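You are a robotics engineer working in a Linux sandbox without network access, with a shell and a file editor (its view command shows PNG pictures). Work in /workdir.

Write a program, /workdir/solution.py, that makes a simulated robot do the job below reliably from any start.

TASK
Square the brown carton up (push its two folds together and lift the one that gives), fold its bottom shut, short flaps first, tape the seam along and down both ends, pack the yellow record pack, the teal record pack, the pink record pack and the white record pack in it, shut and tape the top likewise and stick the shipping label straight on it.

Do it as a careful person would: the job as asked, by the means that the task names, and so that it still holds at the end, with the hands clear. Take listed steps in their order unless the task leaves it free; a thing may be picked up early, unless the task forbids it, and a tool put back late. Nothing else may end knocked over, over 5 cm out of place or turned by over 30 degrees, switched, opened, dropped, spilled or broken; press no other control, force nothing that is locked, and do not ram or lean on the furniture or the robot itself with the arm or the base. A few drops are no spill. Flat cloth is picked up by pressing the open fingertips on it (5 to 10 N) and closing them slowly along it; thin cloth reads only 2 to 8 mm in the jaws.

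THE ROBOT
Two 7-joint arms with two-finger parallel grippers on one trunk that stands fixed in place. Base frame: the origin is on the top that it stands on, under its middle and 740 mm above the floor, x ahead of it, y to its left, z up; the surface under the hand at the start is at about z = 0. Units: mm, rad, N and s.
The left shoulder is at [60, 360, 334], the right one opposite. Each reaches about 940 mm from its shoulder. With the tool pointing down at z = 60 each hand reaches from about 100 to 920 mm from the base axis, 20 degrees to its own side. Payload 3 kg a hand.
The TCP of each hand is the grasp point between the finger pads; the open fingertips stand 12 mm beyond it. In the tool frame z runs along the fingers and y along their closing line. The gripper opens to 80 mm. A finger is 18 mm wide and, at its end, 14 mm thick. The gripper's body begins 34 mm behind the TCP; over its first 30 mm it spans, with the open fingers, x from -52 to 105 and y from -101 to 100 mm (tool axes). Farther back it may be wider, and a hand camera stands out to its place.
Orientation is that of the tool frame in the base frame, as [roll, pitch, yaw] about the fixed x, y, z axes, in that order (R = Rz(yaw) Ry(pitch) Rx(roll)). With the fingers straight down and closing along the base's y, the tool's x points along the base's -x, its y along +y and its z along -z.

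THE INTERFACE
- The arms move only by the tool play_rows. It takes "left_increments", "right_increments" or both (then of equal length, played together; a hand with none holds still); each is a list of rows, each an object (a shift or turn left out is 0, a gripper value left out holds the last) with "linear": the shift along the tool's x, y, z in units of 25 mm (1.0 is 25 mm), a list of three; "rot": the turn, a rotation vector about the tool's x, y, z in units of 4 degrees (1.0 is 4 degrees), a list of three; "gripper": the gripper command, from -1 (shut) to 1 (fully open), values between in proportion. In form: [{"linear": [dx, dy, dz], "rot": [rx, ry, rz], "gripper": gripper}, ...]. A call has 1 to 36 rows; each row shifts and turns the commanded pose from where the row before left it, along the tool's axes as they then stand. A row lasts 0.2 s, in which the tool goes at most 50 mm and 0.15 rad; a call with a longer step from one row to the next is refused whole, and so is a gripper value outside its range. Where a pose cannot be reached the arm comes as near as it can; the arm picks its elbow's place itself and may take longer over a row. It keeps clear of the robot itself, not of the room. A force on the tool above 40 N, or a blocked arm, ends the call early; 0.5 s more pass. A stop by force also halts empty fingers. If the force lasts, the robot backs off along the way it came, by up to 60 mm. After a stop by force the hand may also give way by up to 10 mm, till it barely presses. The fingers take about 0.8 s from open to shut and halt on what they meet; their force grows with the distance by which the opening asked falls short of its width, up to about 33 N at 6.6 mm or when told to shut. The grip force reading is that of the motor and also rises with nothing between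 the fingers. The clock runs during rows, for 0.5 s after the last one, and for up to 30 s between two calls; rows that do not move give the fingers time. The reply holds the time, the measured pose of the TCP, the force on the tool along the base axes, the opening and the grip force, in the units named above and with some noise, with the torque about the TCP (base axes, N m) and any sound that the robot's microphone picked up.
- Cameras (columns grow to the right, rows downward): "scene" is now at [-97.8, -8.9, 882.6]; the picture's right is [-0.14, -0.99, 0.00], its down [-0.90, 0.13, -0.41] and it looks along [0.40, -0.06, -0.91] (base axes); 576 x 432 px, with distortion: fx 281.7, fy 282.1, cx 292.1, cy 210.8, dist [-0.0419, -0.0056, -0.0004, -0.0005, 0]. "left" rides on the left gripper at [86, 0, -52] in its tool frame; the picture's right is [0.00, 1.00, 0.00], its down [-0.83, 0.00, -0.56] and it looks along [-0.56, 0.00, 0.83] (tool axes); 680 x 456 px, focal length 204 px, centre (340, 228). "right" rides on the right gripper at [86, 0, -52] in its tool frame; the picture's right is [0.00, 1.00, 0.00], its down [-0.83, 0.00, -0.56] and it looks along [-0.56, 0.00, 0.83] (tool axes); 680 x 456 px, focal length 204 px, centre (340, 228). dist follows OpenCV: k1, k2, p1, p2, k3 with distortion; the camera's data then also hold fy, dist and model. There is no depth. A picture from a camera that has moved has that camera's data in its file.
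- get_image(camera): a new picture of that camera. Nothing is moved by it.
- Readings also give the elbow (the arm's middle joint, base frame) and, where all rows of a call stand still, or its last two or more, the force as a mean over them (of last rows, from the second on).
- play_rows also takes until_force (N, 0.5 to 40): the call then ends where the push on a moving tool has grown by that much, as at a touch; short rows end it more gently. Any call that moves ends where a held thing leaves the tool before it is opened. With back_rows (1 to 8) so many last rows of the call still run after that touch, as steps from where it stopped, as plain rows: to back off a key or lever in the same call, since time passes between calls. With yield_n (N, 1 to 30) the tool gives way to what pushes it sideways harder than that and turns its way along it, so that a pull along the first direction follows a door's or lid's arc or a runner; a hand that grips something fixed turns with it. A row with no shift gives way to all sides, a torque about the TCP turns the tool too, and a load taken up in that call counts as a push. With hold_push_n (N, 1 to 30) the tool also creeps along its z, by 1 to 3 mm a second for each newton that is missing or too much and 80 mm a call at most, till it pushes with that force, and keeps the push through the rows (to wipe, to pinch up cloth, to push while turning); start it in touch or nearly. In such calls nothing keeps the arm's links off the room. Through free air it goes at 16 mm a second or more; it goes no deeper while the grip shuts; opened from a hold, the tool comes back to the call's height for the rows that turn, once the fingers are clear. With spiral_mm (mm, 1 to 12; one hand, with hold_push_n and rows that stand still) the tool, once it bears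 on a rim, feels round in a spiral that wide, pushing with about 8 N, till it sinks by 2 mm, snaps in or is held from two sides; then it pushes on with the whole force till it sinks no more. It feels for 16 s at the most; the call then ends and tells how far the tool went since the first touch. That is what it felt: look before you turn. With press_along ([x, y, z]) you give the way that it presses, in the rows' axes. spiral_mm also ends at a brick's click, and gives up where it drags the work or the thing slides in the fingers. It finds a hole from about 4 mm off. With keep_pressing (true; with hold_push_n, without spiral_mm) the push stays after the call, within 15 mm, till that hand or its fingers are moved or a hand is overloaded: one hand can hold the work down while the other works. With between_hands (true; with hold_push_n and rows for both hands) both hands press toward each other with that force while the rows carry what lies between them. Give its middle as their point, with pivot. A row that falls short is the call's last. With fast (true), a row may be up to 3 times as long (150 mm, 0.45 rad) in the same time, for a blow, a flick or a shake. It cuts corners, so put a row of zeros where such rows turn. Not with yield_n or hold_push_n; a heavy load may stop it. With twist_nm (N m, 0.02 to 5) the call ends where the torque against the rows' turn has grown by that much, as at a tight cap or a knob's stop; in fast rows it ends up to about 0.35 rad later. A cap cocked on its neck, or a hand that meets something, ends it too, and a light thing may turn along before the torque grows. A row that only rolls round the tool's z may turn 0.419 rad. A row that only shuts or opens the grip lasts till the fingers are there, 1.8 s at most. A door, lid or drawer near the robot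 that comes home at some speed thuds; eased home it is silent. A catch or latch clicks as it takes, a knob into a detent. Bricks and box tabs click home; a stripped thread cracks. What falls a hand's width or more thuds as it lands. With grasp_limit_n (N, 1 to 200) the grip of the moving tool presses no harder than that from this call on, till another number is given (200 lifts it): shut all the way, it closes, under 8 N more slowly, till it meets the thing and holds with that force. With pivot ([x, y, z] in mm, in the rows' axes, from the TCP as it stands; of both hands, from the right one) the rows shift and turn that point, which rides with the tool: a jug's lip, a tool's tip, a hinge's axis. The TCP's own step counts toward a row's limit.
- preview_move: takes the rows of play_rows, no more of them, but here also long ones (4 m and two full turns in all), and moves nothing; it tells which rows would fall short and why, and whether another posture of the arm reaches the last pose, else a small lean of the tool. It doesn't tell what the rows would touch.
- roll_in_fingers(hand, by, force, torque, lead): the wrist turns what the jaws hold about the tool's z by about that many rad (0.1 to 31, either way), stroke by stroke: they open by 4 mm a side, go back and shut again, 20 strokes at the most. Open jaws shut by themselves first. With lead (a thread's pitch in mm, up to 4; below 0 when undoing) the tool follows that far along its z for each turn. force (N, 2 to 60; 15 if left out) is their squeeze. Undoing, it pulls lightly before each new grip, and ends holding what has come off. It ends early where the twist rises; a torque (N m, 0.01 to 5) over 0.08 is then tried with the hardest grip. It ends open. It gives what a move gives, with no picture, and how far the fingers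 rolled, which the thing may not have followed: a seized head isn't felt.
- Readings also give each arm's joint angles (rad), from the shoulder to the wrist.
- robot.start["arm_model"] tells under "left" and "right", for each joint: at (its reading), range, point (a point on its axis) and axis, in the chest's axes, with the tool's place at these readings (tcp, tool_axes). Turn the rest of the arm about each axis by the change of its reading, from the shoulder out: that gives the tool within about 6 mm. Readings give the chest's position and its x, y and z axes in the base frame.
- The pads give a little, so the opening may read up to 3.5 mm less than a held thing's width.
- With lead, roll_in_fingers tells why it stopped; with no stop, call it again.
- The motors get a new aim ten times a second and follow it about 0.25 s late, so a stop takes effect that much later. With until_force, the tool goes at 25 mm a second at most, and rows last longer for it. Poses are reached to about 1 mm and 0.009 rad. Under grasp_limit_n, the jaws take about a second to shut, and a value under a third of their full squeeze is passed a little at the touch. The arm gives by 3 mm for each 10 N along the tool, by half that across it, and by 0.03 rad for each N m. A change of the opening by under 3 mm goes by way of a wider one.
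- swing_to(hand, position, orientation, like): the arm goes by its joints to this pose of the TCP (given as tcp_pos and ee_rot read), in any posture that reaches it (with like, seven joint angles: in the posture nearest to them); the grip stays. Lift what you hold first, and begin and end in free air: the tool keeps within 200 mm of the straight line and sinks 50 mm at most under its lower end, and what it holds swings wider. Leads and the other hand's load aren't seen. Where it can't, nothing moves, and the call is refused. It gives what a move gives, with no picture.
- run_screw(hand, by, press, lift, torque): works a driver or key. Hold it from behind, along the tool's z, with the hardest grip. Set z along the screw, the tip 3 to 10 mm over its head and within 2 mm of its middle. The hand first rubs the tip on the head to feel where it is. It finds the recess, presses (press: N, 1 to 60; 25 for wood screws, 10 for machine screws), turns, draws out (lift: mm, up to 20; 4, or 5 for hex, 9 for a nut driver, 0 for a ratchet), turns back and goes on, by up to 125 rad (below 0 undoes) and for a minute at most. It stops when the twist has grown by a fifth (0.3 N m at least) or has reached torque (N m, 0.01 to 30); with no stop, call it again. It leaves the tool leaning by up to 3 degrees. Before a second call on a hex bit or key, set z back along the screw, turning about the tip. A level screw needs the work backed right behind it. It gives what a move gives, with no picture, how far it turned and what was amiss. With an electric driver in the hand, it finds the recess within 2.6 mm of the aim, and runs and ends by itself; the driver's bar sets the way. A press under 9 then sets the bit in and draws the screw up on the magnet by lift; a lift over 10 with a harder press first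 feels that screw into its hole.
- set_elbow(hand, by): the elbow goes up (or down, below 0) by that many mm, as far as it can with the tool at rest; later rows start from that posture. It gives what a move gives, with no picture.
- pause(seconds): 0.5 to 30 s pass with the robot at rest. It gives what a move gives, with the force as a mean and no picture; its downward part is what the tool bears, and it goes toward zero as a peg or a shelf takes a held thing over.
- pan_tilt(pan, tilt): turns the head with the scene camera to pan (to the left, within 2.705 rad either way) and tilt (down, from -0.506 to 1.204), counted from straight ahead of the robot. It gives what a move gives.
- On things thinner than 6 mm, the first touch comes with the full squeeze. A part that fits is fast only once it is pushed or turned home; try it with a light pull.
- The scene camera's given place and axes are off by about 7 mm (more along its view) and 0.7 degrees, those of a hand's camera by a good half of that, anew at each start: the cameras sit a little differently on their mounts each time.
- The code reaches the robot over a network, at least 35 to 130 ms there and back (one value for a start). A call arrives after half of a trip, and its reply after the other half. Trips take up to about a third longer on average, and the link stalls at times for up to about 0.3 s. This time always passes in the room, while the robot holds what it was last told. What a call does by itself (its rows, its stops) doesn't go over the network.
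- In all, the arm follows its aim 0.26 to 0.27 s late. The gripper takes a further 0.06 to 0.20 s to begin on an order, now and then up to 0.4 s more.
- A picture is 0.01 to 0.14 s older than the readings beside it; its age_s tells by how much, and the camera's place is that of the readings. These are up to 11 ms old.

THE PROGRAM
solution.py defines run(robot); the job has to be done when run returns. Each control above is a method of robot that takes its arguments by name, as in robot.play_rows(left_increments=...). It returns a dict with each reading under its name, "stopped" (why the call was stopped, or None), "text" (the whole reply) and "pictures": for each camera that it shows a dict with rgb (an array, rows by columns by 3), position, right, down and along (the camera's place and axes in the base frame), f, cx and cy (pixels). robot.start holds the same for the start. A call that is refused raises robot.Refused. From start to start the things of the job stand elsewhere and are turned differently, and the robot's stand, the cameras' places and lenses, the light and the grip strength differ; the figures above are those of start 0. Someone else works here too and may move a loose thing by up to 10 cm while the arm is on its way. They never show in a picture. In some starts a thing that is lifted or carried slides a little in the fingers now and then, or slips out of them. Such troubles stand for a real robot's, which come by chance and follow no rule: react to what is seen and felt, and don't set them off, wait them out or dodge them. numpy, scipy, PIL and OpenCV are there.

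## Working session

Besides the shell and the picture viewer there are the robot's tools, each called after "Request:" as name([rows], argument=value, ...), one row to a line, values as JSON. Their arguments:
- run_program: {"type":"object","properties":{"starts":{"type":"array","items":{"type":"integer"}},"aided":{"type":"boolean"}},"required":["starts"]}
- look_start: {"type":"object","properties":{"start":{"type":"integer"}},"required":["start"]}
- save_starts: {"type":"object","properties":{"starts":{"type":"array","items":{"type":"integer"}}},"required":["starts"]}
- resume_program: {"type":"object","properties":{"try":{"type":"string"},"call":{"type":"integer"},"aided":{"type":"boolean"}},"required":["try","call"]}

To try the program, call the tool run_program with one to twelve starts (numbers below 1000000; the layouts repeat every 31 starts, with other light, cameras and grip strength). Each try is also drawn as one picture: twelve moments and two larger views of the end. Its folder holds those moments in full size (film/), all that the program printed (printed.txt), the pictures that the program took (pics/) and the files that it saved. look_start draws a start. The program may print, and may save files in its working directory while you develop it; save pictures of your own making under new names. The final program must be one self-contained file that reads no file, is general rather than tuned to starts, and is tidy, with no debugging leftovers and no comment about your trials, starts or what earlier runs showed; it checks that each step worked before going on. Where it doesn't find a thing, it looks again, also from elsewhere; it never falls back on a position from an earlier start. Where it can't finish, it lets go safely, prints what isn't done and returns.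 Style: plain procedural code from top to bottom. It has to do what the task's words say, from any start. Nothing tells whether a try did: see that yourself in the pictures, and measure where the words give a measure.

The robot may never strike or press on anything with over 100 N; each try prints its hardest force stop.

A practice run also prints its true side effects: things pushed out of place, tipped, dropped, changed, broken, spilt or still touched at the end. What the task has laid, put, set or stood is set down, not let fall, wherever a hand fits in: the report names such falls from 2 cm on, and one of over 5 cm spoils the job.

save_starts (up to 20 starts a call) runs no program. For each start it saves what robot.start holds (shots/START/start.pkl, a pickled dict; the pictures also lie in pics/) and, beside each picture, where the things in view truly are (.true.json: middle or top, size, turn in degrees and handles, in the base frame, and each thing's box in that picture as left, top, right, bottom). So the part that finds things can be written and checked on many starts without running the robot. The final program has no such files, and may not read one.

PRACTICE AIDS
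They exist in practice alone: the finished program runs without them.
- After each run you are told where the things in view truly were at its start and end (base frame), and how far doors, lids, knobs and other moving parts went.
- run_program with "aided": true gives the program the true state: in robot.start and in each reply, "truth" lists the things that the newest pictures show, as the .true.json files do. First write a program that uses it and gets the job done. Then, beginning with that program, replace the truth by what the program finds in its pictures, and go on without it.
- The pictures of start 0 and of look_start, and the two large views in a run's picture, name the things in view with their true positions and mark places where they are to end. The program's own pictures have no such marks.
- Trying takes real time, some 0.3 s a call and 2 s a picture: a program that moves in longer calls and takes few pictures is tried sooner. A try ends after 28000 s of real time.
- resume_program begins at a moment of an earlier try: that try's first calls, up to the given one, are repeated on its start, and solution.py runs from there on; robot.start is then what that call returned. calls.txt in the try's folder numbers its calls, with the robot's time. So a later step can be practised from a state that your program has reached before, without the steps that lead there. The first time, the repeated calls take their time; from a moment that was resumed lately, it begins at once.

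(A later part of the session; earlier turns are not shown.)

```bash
# ---------------------------------------------------------------- folding flaps
# rim is the middle between the long flaps' hinges and u runs along them, to the right.
# A flap's angle is 0 where it stands upright and 90 where it is shut.

def on_flap(hinge, out, angle, radius, off):
    """A point over a flap's outer face, and the face's normal."""
    normal = out * cos(angle) + Z * sin(angle)
    return hinge + radius * (Z * cos(angle) - out * sin(angle)) + (2 + off) * normal, normal


def at_short_flaps(rim, u, angle, off=0, radius=59):
    far = np.cross(Z, u)
    return {hand: touching(*on_flap(rim + 107 * out - 12 * far - 4 * Z, out, angle, radius - angle / 12, off),
                           rot(Z, 33 * SIGN[hand]) @ leaning(out, 43, -far)) for hand, out in ((L, -u), (R, u))}


def on_short_flaps(rim, u, up):
    far = np.cross(Z, u)
    return touching(rim - 68 * far + (up - 2) * Z, Z, leaning(far, 17, -far), 80)


def from_the_right(u, angle=0):
    splayed = min(angle, 0) / 70
    return rot(Z, 25 + 25 * splayed) @ leaning(u, 60 + 5 * splayed, u) @ rot(Z, 15 * splayed)


def at_far_flap(rim, u, angle, off=0, up=0):
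    far = np.cross(Z, u)
    hinge = rim + 91.5 * far + 81 * u + up * Z
    return touching(*on_flap(hinge, far, angle, 77 - abs(angle) / 7, off), from_the_right(u, angle))


def behind_wall(rim, u, off=0, up=0):
    far = np.cross(Z, u)
    return touching(rim + (93.5 + off) * far + 70 * u + (up - 20) * Z, far, from_the_right(u))


def at_near_flap(rim, u, angle, off=0, up=0):
    near = np.cross(u, Z)
    axes = leaning(near, max(angle, 0) / 6, near)
    hinge = rim + 91.5 * near + (-20 if top_up(rim) else 48) * u
    if angle >= 0:
        point = on_flap(hinge, near, angle, 72, off)[0]
    else:
        point = on_flap(hinge, near, angle, 92, 0)[0] - 20 * Z + off * near
    return point + up * Z - axes @ vec(-9, 0, 12), axes


def astride(rim, u, angle, off=0, up=0):
    """The left hand's fingers on either side of the seam, one of them on the near flap at this angle."""
    near = np.cross(u, Z)
    out = rot(Z, 45) @ near
    axes = leaning(out, 25, out)
    point = on_flap(rim + 91.5 * near - 38 * u, near, angle, 60, off)[0]
    return point + up * Z - axes @ vec(np.interp(angle, (50, 70), (-9, 9)), 40, 12), axes


def beside_seam(rim, u, up):
    near = np.cross(u, Z)
    return touching(rim + 80 * near + (2 + up) * Z, Z, leaning(near, 16, near))


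def top_up(rim):
    return bool(rim[2] < 250)


def shutting(rim, u):
    """The moves that shut the four upper flaps, creasing each of them, and leave the left hand on them."""
    first, last = (-70, 94) if top_up(rim) else (0, 98)
    fold = [*range(first, 81, 10), 84, 86, 88, 90]
    return dict(
        ready=both([at_short_flaps(rim, u, 0, 60), at_short_flaps(rim, u, 0, 8)]),
        fold_short=both([at_short_flaps(rim, u, a) for a in (*range(0, 81, 10), *range(86, last + 1, 2))]),
        leave=both([at_short_flaps(rim, u, a) for a in (85, 70, 55)] + [at_short_flaps(rim, u, 20, 45, 92)]),
        over={L: [on_short_flaps(rim - 100 * u, u, 125), on_short_flaps(rim, u, 125), on_short_flaps(rim, u, 60)],
              R: [at_far_flap(rim + 70 * u, u, 0, -30, 50), at_far_flap(rim + 60 * u, u, first, 20),
                  at_far_flap(rim, u, first, 20)]},
        hold={L: [on_short_flaps(rim, u, up) for up in (4, 2, 0, -2)]},
        fold_far={R: [at_far_flap(rim, u, a) for a in fold + [92]]},
        spring={R: [at_far_flap(rim, u, a) for a in (70, 50, 30, 20)]},
        out={L: [on_short_flaps(rim, u, 125), at_near_flap(rim, u, first, 15, 40 - first)],
             R: [behind_wall(rim, u, 15, 60), behind_wall(rim, u, 15)]},
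        brace={L: [at_near_flap(rim, u, first, 12)], R: [behind_wall(rim, u)]},
        fold_near={L: [at_near_flap(rim, u, a) for a in fold[:-1] + [89]]},
        change={L: [at_near_flap(rim, u, a) for a in (70, 50, 30)]
                + [at_near_flap(rim, u, 20, 0, 40), astride(rim, u, 20, 10, 50)],
                R: [behind_wall(rim, u)] * 3 + [behind_wall(rim, u, 15), behind_wall(rim, u, 15, 60)]},
        again={R: [at_far_flap(rim + 8 * u, u, a) for a in (15, 30, 50, 70, 82, 85, 88, 90, 92)]},
        press={L: [astride(rim, u, a) for a in (15, 30, 50, 70, 82, 85, 88, 90)] + [astride(rim, u, 90, -2)]},
        away={R: [at_far_flap(rim + 8 * u, u, 90, 4), at_far_flap(rim + 40 * u, u, 90, 20),
                  at_far_flap(rim + 80 * u + 30 * np.cross(Z, u), u, 90, 70)]})


def shut():
    """Folds the upper flaps shut, the short ones first.  The left hand stays on them."""
    open_at, creased_at = (-69, 25) if top_up(STATE['rim'][0]) else (0, 47)
    for _ in range(3):
        rim, u = STATE['rim']
        later = {L: [astride(rim, u, 90, 12), beside_seam(rim, u, 12), beside_seam(rim, u, 0)]}
        hop_both(script([*shutting(rim, u).values(), later]), [carton(92), carton(38, 190 - 180 * sin(open_at))])
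        if see_upright(look(L, R, SCENE), 0, open_at, open_at):
            break
    flaps = dict(over=(51, open_at, open_at), brace=(86, open_at, creased_at), again=(87, creased_at, creased_at),
                 press=(90, creased_at, 90))
    for name in shutting(*STATE['rim']):
        if name in flaps:
            see_upright(look(L, R, SCENE), *flaps[name])
        play(shutting(*STATE['rim'])[name], dict(ready={L: 0, R: 0}, over={L: 80}).get(name), retries=2,
             stride=25 if name in ('ready', 'leave', 'over', 'out', 'change', 'away') else 8,
             rest=12 if name.startswith('fold') else 2)
    if abs(bear_down(L, 9)[2]) > 6:
        raise Trouble('the flaps do not lie flat')


def in_long_flaps(rim, u, angle, off=0, up=0):
    """Hand poses with the shut fingertips on the inside of the long flaps, these being bent outward by angle."""
    return {hand: touching(*on_flap(rim + 91.5 * out - 20 * u + up * Z, -out, angle, 74 - angle / 10, off),
                           leaning(out, max(6 - angle / 10, -3), out))
            for hand, out in ((L, np.cross(u, Z)), (R, np.cross(Z, u)))}


def splay():
    """Bends the long top flaps outward, so that a hand can set the packs right down in the carton."""
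    def ways(stages):
        return both([in_long_flaps(*STATE['rim'], *stage) for stage in stages])

    outward = [(angle,) for angle in (*range(0, 121, 10), 124, 127, 130)]
    for _ in range(3):
        hop_both(ways([(0, 10, 60), (0, 10)] + outward), [carton(92)])
        if see_upright(look(L, R, SCENE), 0, 0, 0):
            break
    play(ways([(0, 10, 60)]), {L: 0, R: 0}, rest=4)
    play(ways([(0, 10)]), stride=10)
    play(ways(outward), stride=7, rest=8, retries=1)
    play(ways([(angle,) for angle in range(120, 69, -10)]), stride=8)
    play({hand: [moved(AIM[hand], 90 * Z)] for hand in (L, R)})
    travel(L, ASIDE[L], [carton(92, 350)])


# ---------------------------------------------------------------- packing

PACK_GRIP = vec(-6, 0, 177), rot(Y, -5) @ frame(-Z, X)  # the tool's pose from the middle of a pack's bottom
SLOTS = ((71, 8), (36, 6.5), (-71, -8), (-17.5, 0))     # how far beyond the middle each pack stands, and its lean


def holding(foot, axes, grip=PACK_GRIP):
    return foot + axes @ grip[0], axes @ grip[1]


def into_slot(slot, lean, grip=PACK_GRIP):
    """The way down into the carton; the pack leans so that a finger fits between it and the wall."""
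    rim, u = STATE['rim']
    foot = vec(*rim[:2], 8 + 16 * abs(sin(lean))) - 4 * u
    return [holding(foot + (slot - inward * np.sign(lean)) * np.cross(Z, u) + up * Z,
                    rot(u, lean) @ rot(Z, azimuth(u)), grip) for up, inward in ((315, 12), (28, 12), (10, 0))]


def stow(name, slot, lean):
    """Stands a pack in the carton."""
    def plan(pack):
        ways = []
        for axes in (pack['axes'], rot(Z, 180) @ pack['axes']):
            spin = wrapped(azimuth(STATE['rim'][1]) - azimuth(axes[:, 0]) - 75) + 75
            ways.append([holding(pack['centre'] + (up - 92) * Z, axes) for up in (100, 0, 215)]
                        + [holding(vec(min(430, STATE['corner'][0]), -450, 240), rot(Z, spin / 3) @ axes),
                           holding(vec(380, -200, 315), rot(Z, spin * 2 / 3) @ axes)] + into_slot(slot, lean))
        return ways

    go(R, *take_pack(name, plan, [carton(92, 350)])[:3])
    see_upright(look(SCENE), 0, -69, -69)
    go(R, into_slot(slot, lean)[0])
    way = into_slot(slot, lean, see_held_pack(name))
    go(R, *way, stride=18)
    if not feel({R: -18 * Z}, 4):
        raise Trouble('the %s pack does not meet the bottom of the carton' % name)
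    let_go(R, 39)
    shift(R, 22 * (Z - AIM[R][1][:, 2]), stride=8)
    shift(R, 110 * Z)
    see_upright(look(R), 0, -69, -69)


# ---------------------------------------------------------------- taping
# The gun's x runs along its handle toward the roller, and its z along the roll's axis.

GUN_GRIP = vec(-42, -17, 7), frame(vec(sin(33), 0, -cos(33)), X)  # the tool's pose in the gun's frame
ROLLER = vec(141, -51, 0)
GUN_BALLS = np.array([(*(vec(*centre) - GUN_GRIP[0]) @ GUN_GRIP[1], radius) for *centre, radius in
                      [(138, -48, 15, 20), (138, -48, -15, 20), (105, -30, 0, 32), (-90, -17, 0, 20), (-140, -17, 0, 20)]
                      + [(36 + 26 * cos(a), 9 + 26 * sin(a), 0, 33) for a in range(0, 360, 60)]])


def over_gun(gun, up, grip=GUN_GRIP):
    return holding(gun['centre'] + up * Z, gun['axes'], grip)


def take_gun():
    for _ in range(4):
        hop(R, [over_gun(THINGS['gun'], up) for up in (70, 0, 100)], work=[carton(2)])
        go(R, grip=50)
        if not see_gun(look(R)):
            continue
        go(R, over_gun(THINGS['gun'], 45))
        settle(R)
        go(R, over_gun(THINGS['gun'], 0), stride=12)
        go(R, grip=0)
        if 15 < width(R) < 28:
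            STATE.setdefault('gun place', THINGS['gun'])
            del THINGS['gun']
            LOAD[R] = GUN_BALLS
            return shift(R, 100 * Z, stride=25)
        go(R, grip=50)
        shift(R, 70 * Z)
    raise Trouble('the tape gun cannot be gripped')


def put_gun_back():
    place = STATE['gun place']
    hop(R, [over_gun(place, up) for up in (90, 0, 70)], work=[carton(2)])
    go(R, over_gun(place, 12, see_held_gun()), stride=15)
    if not feel({R: -20 * Z}, 2.5, 1):
        raise Trouble('the tape gun does not meet the table')
    let_go(R, 50)
    shift(R, 70 * Z, stride=20)
    THINGS['gun'] = place


def on_seam(grip, along, up, lean, beyond=0, roll=0):
    """The hand's pose with the roller's axis at this place over the seam, the gun leaning ahead by lean."""
    rim, u = STATE['rim']
    far = np.cross(Z, u)
    axes = rot(u, roll) @ frame(far, -Z * cos(lean) - u * sin(lean))
    return holding(rim + along * u + beyond * far + (up + 2) * Z - axes @ ROLLER, axes, grip)


def tape():
    """Rolls tape up the left end, along the seam and down the right end, while the left hand holds the flaps."""
    def way(*stages):
        return [on_seam(grip, *stage) for stage in stages]

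    see_upright(look(L, R, SCENE), 90, 90, 90)
    take_gun()
    grip = GUN_GRIP
    lead = way((230, 53, 10, 135, 21), (-60, 53, 10, 135, 21), (-130, 40, 5, 40), (-155, 0, 3), (-150, -60, 2))
    begun = lead + way((-118, -60, 2), (-118, 10, 2), (-88, 10, 0))
    whole = begun + way((70, 10, 51), (121, 10, 51), (121, -62, 51), (121, -62, 41), (170, 0, 45))
    traced = trace(R, postures(R, lead[0]), whole)
    costs = strain(R, traced, alone=True) + strain(R, trace(R, traced[0], begun))
    take_best([(cost, {R: q}, None) for cost, q in zip(costs, traced[0])], [carton(2)])
    go(R, *lead[1:], stride=30, rest=2)
    weight = -force(R)[2]
    grip = see_held_gun()
    HEARD.clear()
    go(R, *way((-128, -60, 2)), stride=8)
    go(R, *way((-110, -60, 2)), stride=2, rest=2)
    go(R, *way((-110, -3, 2), (-110, 5, 2), (-107, 10, 2), (-97, 10, 2), (-88, 9, 0)), stride=4, rest=2, retries=1)
    if 'rip' not in HEARD:
        raise Trouble('the tape does not come off the roll')
    rim, u = STATE['rim']
    go(L, astride(rim, u, 90, 12), beside_seam(rim, u, 12), stride=10)
    go(L, beside_seam(rim, u, -2), stride=2, rest=2, retries=1)
    bear_down(L, 10)
    go(R, *way((-20, 8, 22)), stride=10, rest=2, retries=1)
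    lower = bear_down(R, 5, weight)
    go(R, *[moved(pose, lower) for pose in way((70, 7, 51), (105, 7, 51))], stride=10, retries=1)
    go(R, *way((113, 7, 51), (122, 5, 51), (126, -2, 51), (124, -10, 51), (116, -12, 51), (116, -62, 51)), stride=4)
    for lean in (42, 39, 36):
        go(R, *way((116, -62, lean)), stride=3, rest=2)
        if 'snap' in HEARD:
            break
    else:
        raise Trouble('the tape is not cut')
    go(R, *way((135, -60, 45), (170, 0, 45)), stride=15)
    go(L, beside_seam(rim, u, 20), beside_seam(rim - 60 * u, u, 70))
    travel(L, ASIDE[L], [carton(2)])
    put_gun_back()
    see_upright(look(SCENE), 90, 90, 90)


# ---------------------------------------------------------------- labelling
# A label's place is its middle and the direction from there to the end by which it is taken.

def at_label(middle, free, back, up, slope=38):
    """The hand's pose at the label's corner, the fingers pointing across the label and down by slope."""
    out = np.cross(free, Z)
    return middle + 47 * free + (33 + back) * out + (up - 3) * Z, frame(-out * cos(slope) - Z * sin(slope), -free)


def on_label(middle, free, along, across, up):
    out = np.cross(free, Z)
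    side = rot(Z, 35) @ -out
    return touching(middle + along * free + across * out - 8 * side + up * Z, Z, leaning(side, 26, side))


def take_label():
    """Pinches the corner that sticks out of the feeder, lifts the label off and tells which hand has it."""
    def way():
        return [at_label(*STATE['label'], *stage) for stage in ((50, 110), (30, 12), (0, 0), (0, 20), (0, 100), (0, 200))]

    for _ in range(4):
        travel(R, ASIDE[R], [carton(2)])
        see_label(look(SCENE))
        hand = L if ranked(L, way(), [carton(2)])[0][0] < 0.9 else R
        hop(hand, way(), work=[carton(2)])
        if see_label(look(hand)):
            go(hand, way()[1], grip=46, stride=30)
            if see_label(look(hand)):
                break
            shift(hand, 100 * Z)
        travel(L, ASIDE[L], [carton(2)])
    go(hand, way()[1])
    settle(hand)
    go(hand, way()[2], stride=10, rest=1)
    go(hand, way()[3], grip=0, stride=5, rest=2)
    go(hand, way()[4], stride=10)
    go(hand, way()[5])
    LOAD[hand] = np.array([(x, 0, 35, 40) for x in (20, 80)])
    return hand


def labelling(hand):
    """The moves by which one hand lays the label on the near flap, and the other pins it and wipes it down."""
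    rim, u = STATE['rim']
    middle, helper = rim + 47 * np.cross(u, Z) + 2 * Z, other(hand)

    def held(*stages):
        return {hand: [at_label(middle - along * u, -u, back, up, 60) for along, back, up in stages]}

    def pressed(*stages):
        return {helper: [on_label(middle, -u, *stage) for stage in stages]}

    return dict(ready={**held((0, -10, 110)), **pressed((-70, -70, 60))},
                lay=held((0, -34, 64), (0, -17, 48), (0, -9, 27)),
                pin=pressed((-45, -27, 25), (-45, -27, 6), (-45, -27, 3), (-45, -27, 0), (-45, -27, -2)),
                fix=pressed((-15, -27, -2), (-25, -18, -2)),
                loose=held((0, -8, 32)),
                peel=held((30, 12, 32), (50, 25, 45)),
                away=held((170, 40, 120) if hand == L else (50, 100, 120)),
                wipe=pressed(*[(side * along, across, -2) for side, across in ((1, -27), (-1, -9), (1, 9), (-1, 27))
                               for along in (-46, 46)], (-46, 27, 30)))


def stick_label():
    hand = take_label()
    hop_both(script(labelling(hand).values()), [carton(2)])
    see_upright(look(L, R, SCENE), 90, 90, 90)
    lower = {L: 0 * Z, R: 0 * Z}
    for name, move in labelling(hand).items():
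        play({h: [moved(pose, lower[h]) for pose in way] for h, way in move.items()},
             dict(ready={other(hand): 0}, loose={hand: 14}).get(name),
             stride=dict(ready=25, away=25, wipe=10).get(name, 6), rest=2, retries=1)
        if name == 'lay':
            see_laid_label(look(L, R, SCENE))
        if name == 'pin':
            lower[other(hand)] = bear_down(other(hand), 5)
    LOAD.pop(hand)
    shift(other(hand), 60 * Z)
    for h in (hand, other(hand)):
        travel(h, ASIDE[h], [carton(2)])
    see_laid_label(look(SCENE))


# ---------------------------------------------------------------- the job

def job():
    """(what, step, arguments) for each step, in their order."""
    return ([('finding the things', survey, ())]
            + [('standing the %s pack aside' % name, park, (name,)) for name in reversed(PACKS)]
            + [('dragging the carton into the clear', drag, ()),
               ('squaring the carton up', square, ()),
               ('standing it up', stand_up, ()),
               ('folding the bottom shut', shut, ()),
               ('taping the bottom', tape, ()),
               ('turning the carton over', turn_over, ()),
               ('opening the top', splay, ())]
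            + [('packing the %s pack' % name, stow, (name, *slot)) for name, slot in zip(PACKS, SLOTS)]
            + [('folding the top shut', shut, ()),
               ('taping the top', tape, ()),
               ('sticking the label on', stick_label, ())])


def run(robot):
    STATE.update(robot=robot, readings=robot.start)
    AIM.update({hand: measured(hand) for hand in (L, R)})
    todo = job()
    while todo:
        what, step, arguments = todo[0]
        try:
            step(*arguments)
        except Trouble as trouble:
            print('Stopped at %s: %s.' % (what, trouble))
            print('Not done:', '; '.join(what for what, _, _ in todo))
            return
        todo.pop(0)
EOF
cat > c_truth.py <<'EOF'
def look(*cameras):
    return [dev_look(c) for c in cameras]
def tr(n): return DEV['truth'][n]
def t_box(n, size): return box(tr(n)['centre'], size, rot(Z, tr(n)['yaw']))
def near_(a, b): return length(a[0] - b[0]) < 25 and a[1] @ b[1] > cos(10)
def see_start():
    t = tr('leaflet'); c = vec(*t['centre']); Q = rot(Z, t['yaw'])
    THINGS['leaflet'] = box(c, (420, 6, 320), Q @ rot(X, -35)); THINGS['wall'] = box(c + Q @ vec(0, 150, 300), (2000, 100, 1500), Q)
    STATE['corner'], STATE['table'] = c + Q @ vec(-210, -96.5, -c[2]), rot(Z, t['yaw'] + 90)
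    for n in PACKS: THINGS[n] = t_box(n + ' record pack', (184, 32, 184))
    see_label(0)
def see_table(p): see_gun(0); see_flat(0)
def see_pack(n, p):
    old = THINGS[n]; b = t_box(n + ' record pack', (184, 32, 184))
    if tr(n + ' record pack')['tilt'] > 10: raise Trouble('fallen')
    if b['axes'][:, 0] @ old['axes'][:, 0] < 0: b['axes'] = rot(Z, 180) @ b['axes']
    THINGS[n] = b
    return near_((b['centre'], b['axes'][:, 0]), (old['centre'], old['axes'][:, 0]))
def see_gun(p):
    b = t_box('red tape gun', (306, 126, 58)); old = THINGS.get('gun', b); THINGS['gun'] = b; b['half'] = vec(153, 63, 15)
    return near_((b['centre'], b['axes'][:, 0]), (old['centre'], old['axes'][:, 0]))
def put(k, new):
    old = STATE.get(k, new); STATE[k] = new; return near_(old, new)
def see_label(p):
    t = tr('shipping label'); c = vec(*t['centre']); Q = rot(Z, t['yaw'])
    THINGS['feeder'] = box(c + Q @ vec(0, 26, -37.5), (120, 118, 75), Q)
    return put('label', (c, -Q @ Y))
def see_flat(p):
    if DEV.get('fake') and 'flat' in STATE: return True
    t = tr('brown carton inside'); u = rot(Z, t['yaw']) @ X
    r = put('flat', (vec(*t['top'][:2], 0) + 96.5 * np.cross(Z, u) - 105 * u, u)); log('    flat', STATE['flat'][0], t['yaw']); return r
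def see_lying(p):
    if DEV.get('fake'): return True
    t = tr('brown carton'); u = rot(Z, t['yaw']) @ X; th = 180 - tr('brown carton back wall')['now']; log('    lying', t['centre'], t['yaw'], th)
    if th < 65: raise Trouble('not square')
    return put('lying', (vec(*t['centre'][:2], 94) + 90 * cos(th) * u, u))
def see_upright(p, *flaps):
    if DEV.get('fake'): return True
    t = tr('brown carton inside'); u = rot(Z, t['yaw']) @ X; u = u * np.sign(-u[1]); log('    upright', t['top'], round(azimuth(u)))
    return put('rim', (vec(*t['top'][:2], STATE['rim'][0][2]), u))
def in_hand(n):
    p, Q = measured(R); t = tr(n); return (vec(*t['centre']) - p) @ Q, t['tilt'], n in DEV['fresh']
def see_held_pack(n):
    look(R)
    if not DEV.get('fake'): log('    held', n, *in_hand(n + ' record pack'))
    return PACK_GRIP
def see_held_gun():
    look(R)
    if not DEV.get('fake'): h = in_hand('red tape gun'); log('    held gun', h[0] + GUN_GRIP[0] @ GUN_GRIP[1], *h[1:])
    return GUN_GRIP
def see_laid_label(p):
    t = tr('shipping label'); log('    label', vec(*t['centre']) - STATE['rim'][0], t['yaw'], t['tilt'], t['foot_top_z'], 'shipping label' in DEV['fresh'])


EOF
cat > z_dev.py <<'EOF'


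import sys, pickle, traceback, time
np.set_printoptions(precision=1, suppress=True, linewidth=200)
DEV = dict(n=0, truth={}, fresh={}, was={})
def log(*a):
    with open('log.txt', 'a') as f: print(*a, file=f)
def where():
    out = []; f = sys._getframe(1)
    while f:
        n = f.f_code.co_name
        if f.f_globals.get('DEV') is DEV and n not in ('where', 'command', 'play', 'go', 'shift', 'run', 'look', 'dev_look', 'swing', 'take_best', 'travel', '<genexpr>', '<listcomp>', '<module>', 'wrapper', 'attempt'):
            out.append(n + ('.' + f.f_locals['name'] if isinstance(f.f_locals.get('name'), str) and n in ('shut', 'stick_label', 'park', 'stow') else ''))
        f = f.f_back
    return '/'.join(out[::-1])
def keep(r):
    DEV['n'] += 1; DEV['fresh'] = {t['name']: t for t in r.get('truth', [])}; DEV['truth'].update(DEV['fresh']); out = []
    for n, t in sorted(DEV['fresh'].items()):
        if 'now' in t:
            if abs(t['now'] - DEV['was'].get(n, 0)) > 2.5: DEV['was'][n] = t['now']; out.append('%s=%.0f' % (''.join(w[0] for w in n.split()[2:]).replace('tf', 'T').replace('bf', 'B'), t['now']))
        elif n in ('brown carton inside', 'leaflet', 'label feeder') or n.split()[0] in THINGS or n.split()[-1] in THINGS:
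            c = vec(*t.get('centre', t.get('top')), 2 * t['yaw'])
            if np.abs(c - DEV['was'].setdefault(n, c)).max() > 3: DEV['was'][n] = c; out.append('%s(%d,%d,%d y%d)' % ('box' if 'carton' in n else n.split()[0].upper(), *c[:3], t['yaw']))
    return ' '.join(out)
def dev_look(c):
    r = STATE['robot'].get_image(camera=c); s = keep(r); pic = r['pictures'][c]
    if s: log('#%d look' % DEV['n'], s)
    if pic and DEV['truth']: pickle.dump(dict(cam=c, tag=where(), pic=dict(pic, rgb=cv2.imencode('.png', pic['rgb'])[1]), truth=DEV['fresh'], known=DEV['truth'], things=THINGS, state={k: v for k, v in STATE.items() if k not in ('robot', 'readings')}, r={k: v for k, v in STATE['readings'].items() if k not in ('pictures', 'truth')}), open('rec_%03d.pkl' % DEV['n'], 'wb'))
    return pic
KNOWN = ['stops so far', 'stopped', 'text', 'time_s', 'chest position', 'chest axes', 'head pan, tilt', 'truth', 'pictures'] + [h + k for h in (L, R) for k in ('_tcp_pos', '_ee_rot', '_ft_force', '_wrist_torque', '_width', '_grasp_force', '_joint angles', '_elbow', '_mean force')]
_command = command
def command(name, **a):
    try: return _command(name, **a)
    except STATE['robot'].Refused as e: log('  REFUSED', where(), e); a = None; raise
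    finally:
        if a:
            r = STATE['readings']; s = keep(r)
            hs = [h for h in (L, R) if h + '_increments' in a]
            extra = {k[:70]: str(r[k])[:40] for k in r if k not in KNOWN and 'allow' not in k and not k.startswith('stopped')}
            stop = r['stopped'] and ('touch' if "row's line" in r['stopped'] else 'STOP ' + r['stopped'][:110])
            if name == 'swing_to' and np.abs(joints(a['hand']) - a['like']).max() > .25: extra['MISSED'] = (joints(a['hand']) - a['like']).round(1).tolist()
            if hs or extra or stop or s:
                log('#%d %d %s' % (DEV['n'], r['time_s'], where()), *['%s(%.0f,%.0f,%.0f) F(%d,%d,%d) w%.0f' % (h[0], *measured(h)[0], *force(h).round(), width(h)) for h in hs], s, stop or '', extra or '')
_take_best = take_best
def take_best(options, work):
    c = min(o[0] for o in options)
    if c > .5: log('  COST %.2f' % c, where())
    return _take_best(options, work)
_run = run
def print(*a, file=None, _p=print):
    _p(*a, file=file)
    if not file: log('PRINT', *a)
def run(robot):
    keep(robot.start); DEV['n'] = 0
    try: _run(robot)
    except Exception: log(traceback.format_exc()[-900:])
    look(L, R, SCENE); log('END cpu %.0f' % time.process_time())
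EOF
cat > /workdir/dev/off2.py <<'EOF'
import json, sys, builtins
sys.path.insert(0, '/workdir/dev')
for _f in ('a_base', 'b_arm', 'c_truth', 'd_job', 'z_dev'): exec(compile(open('/workdir/src/%s.py' % _f).read(), '/workdir/src/%s.py' % _f, 'exec'))
print = builtins.print
GUNS = {0:(154,-582,10),1:(142,-627,-3),2:(222,-617,6),3:(198,-688,13),4:(216,-628,12),5:(165,-617,-7),6:(148,-583,-19),7:(108,-598,-2),8:(167,-594,7),9:(142,-557,-1),10:(163,-579,14),11:(175,-669,0),25:(158,-598,-2),12:(204,-643,-2),13:(226,-593,0),14:(145,-534,9),15:(138,-606,-20),16:(251,-610,1),17:(150,-646,-8),18:(153,-514,-2),19:(149,-540,-6)}
OUT = []
def log(*a):
    if 'COST' in str(a[0]) and float(a[0].split()[1]) > .8: OUT.append('%s:c%s' % (a[1], a[0].split()[1]))
    elif 'Traceback' in str(a[0]) or 'Error' in str(a[0]): print(*a)
class Fake:
    class Refused(Exception): pass
    def __init__(s, n):
        r = pickle.load(open(f'/workdir/shots/{n%31}/start.pkl', 'rb')); s.q = {h: np.array(r[h + '_joint angles']) for h in (L, R)}; s.w = {L: 80., R: 80.}; s.t = 0; s.worst = {}
        s.start = s.reply()
        s.start['truth'] = [t for c in ['scene','left','right'] for t in json.load(open(f'/workdir/shots/{n%31}/pics/000_{c}.true.json'))['things']]
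        g = GUNS.get(n, GUNS[25]); s.start['truth'].append(dict(name='red tape gun', centre=[*g[:2], 29], yaw=g[2]))
    def reply(s, stopped=None):
        r = dict(time_s=s.t, stopped=stopped, heard='rip, snap'); w = where()
        for h in (L, R):
            p, Q = tool(h, s.q[h]); wd = s.w[h] or (30 if 'take_pack' in w else 22 if 'take_gun' in w else 0)
            fz = 5 if 'label' in w else 9.5 if h == L else (0 if 'tape' in w and p[2] < STATE['rim'][0][2] + 150 else 5)
            r.update({h + '_tcp_pos': p, h + '_ee_rot': Rotation.from_matrix(Q).as_euler('xyz'), h + '_ft_force': [0, -8 * SIGN[h], fz], h + '_width': wd, h + '_joint angles': s.q[h]})
        return r
    def check(s):
        body = BODY.copy(); B = {}; v = {}
        for h in (L, R):
            body[:6, 2] = BODY[:6, 2] - np.sign(BODY[:6, 2]) * (40 - s.w[h] / 2); B[h] = c, r = balls(h, s.q[h], body)
            v['lim' + h[0]] = np.minimum(s.q[h] - LOWEST, HIGHEST - s.q[h]).min() * 200; v['own' + h[0]] = apart(c[:30], r[:30], c[-10:], r[-10:])
            for n, b in [*zip(('post', 'foot', 'bracket', 'table'), FIXED), *THINGS.items()]: v[h[0] + '-' + n] = gap(c[6:-4], r[6:-4], b).min()
        v['arms'] = apart(*B[L], *B[R])
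        if R in LOAD:
            ld = LOAD[R]; p, Q = tool(R, s.q[R]); c = p + ld[:, :3] @ Q.T
            for n, b in [('post', FIXED[0]), *THINGS.items()]: v['load-' + n] = gap(c, ld[:, 3], b).min() + 12
            if 'label' not in where(): v['load-L'] = apart(c, ld[:, 3], *B[L]) + 8
        w = where().split('/')[0]
        for k in v:
            if v[k] < s.worst.get((w, k), (7,))[0]: s.worst[w, k] = v[k], dict(s.q), room()
    def play_rows(s, **kw):
        hs = [h for h in (L, R) if h + '_increments' in kw]; P = {h: tool(h, s.q[h]) for h in hs}; n = len(kw[hs[0] + '_increments'])
        for k in range(n if 'until_force' not in kw else int(n * (.5 if len(hs) == 2 else .65))):
            for h in hs:
                row = kw[h + '_increments'][k]; p, Q = P[h]
                new = p + Q @ vec(*row['linear']) * 25, Q @ Rotation.from_rotvec(np.radians(vec(*row['rot']) * 4)).as_matrix()
                s.q[h] = trace(h, s.q[h], [P[h], new])[-1, 0]; P[h] = new
                if 'gripper' in row: s.w[h] = 40 * row['gripper'] + 40
            s.t += .2
            if k % 3 == 0: s.check()
        s.t += .6; s.check(); return s.reply("row's line" if 'until_force' in kw else None)
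    def swing_to(s, hand, position, orientation, like):
        for q in np.linspace(s.q[hand], like, 7)[1:]: s.q[hand] = q; s.check()
        s.t += 2.5; return s.reply()
    def set_elbow(s, hand, by):
        qs = postures(hand, tool(hand, s.q[hand]))
        for _ in range(60):
            near = qs[np.abs(qs - s.q[hand]).max(1) < .3]
            if len(near): s.q[hand] = near[np.argmax(links(hand, near)[0][:, 3, 2])]
        s.t += 3; s.check(); return s.reply()
    def get_image(s, camera): return {'pictures': {camera: None}}
def fake(n):
    for d in (STATE, AIM, LOAD, THINGS, DEV['truth'], OUT): d.clear()
    DEV['fake'] = 1; return Fake(n)
def views(items, out='/tmp/m.png', vs=((0, 90), (20, 25), (180, 15)), sc=.42):
    from model import draw
    cv2.imwrite(out, np.vstack([np.hstack([draw([np.column_stack(balls(h, q)) for h, q in qs.items()], [dict(c=b['centre'], h=b['half'], Q=b['axes'], name='', col=(120,160,200) if b['half'][1] < 700 else (200,220,230)) for b in boxes if b['half'][2] < 400], az, el, c=(250, -50, 250), sc=sc, size=(500, 380)) for az, el in vs]) for qs, boxes in items]))
if __name__ == '__main__' and sys.argv[0].endswith('off2.py'):
    for n in map(int, sys.argv[1:]):
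        f = fake(n); t = time.time(); run(f)
        print(n, 't%d cpu%d' % (f.t, time.time() - t), *OUT, '|', *['%s:%s=%d' % (*k, v[0]) for k, v in f.worst.items()], flush=True)
EOF
cd /workdir/dev; export OMP_NUM_THREADS=1; (python3 off2.py 25 > /tmp/a.txt 2>&1 & python3 off2.py 0 > /tmp/b.txt 2>&1; wait); cat /tmp/a.txt /tmp/b.txt
```

```text
Stopped at taping the bottom: no posture of the arms reaches there.
Not done: taping the bottom; turning the carton over; opening the top; packing the yellow pack; packing the teal pack; packing the pink pack; packing the white pack; folding the top shut; taping the top; sticking the label on
25 t291 cpu16 tape:c5.17 | square:l-table=6 stand_up:l-table=6 tape:r-gun=5
Stopped at taping the bottom: no posture of the arms reaches there.
Not done: taping the bottom; turning the carton over; opening the top; packing the yellow pack; packing the teal pack; packing the pink pack; packing the white pack; folding the top shut; taping the top; sticking the label on
0 t287 cpu21 tape:c5.75 | tape:r-gun=5
```

```bash
cd /workdir; ls; wc src/*
```

```text
dev
pics
runs
shots
solution.py
src
start0
  260  1216  9148 src/a_base.py
  292  1963 14242 src/b_arm.py
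   54   423  2996 src/c_truth.py
  673  4189 29720 src/d_job.py
   57   469  3751 src/z_dev.py
 1336  8260 59857 total
```

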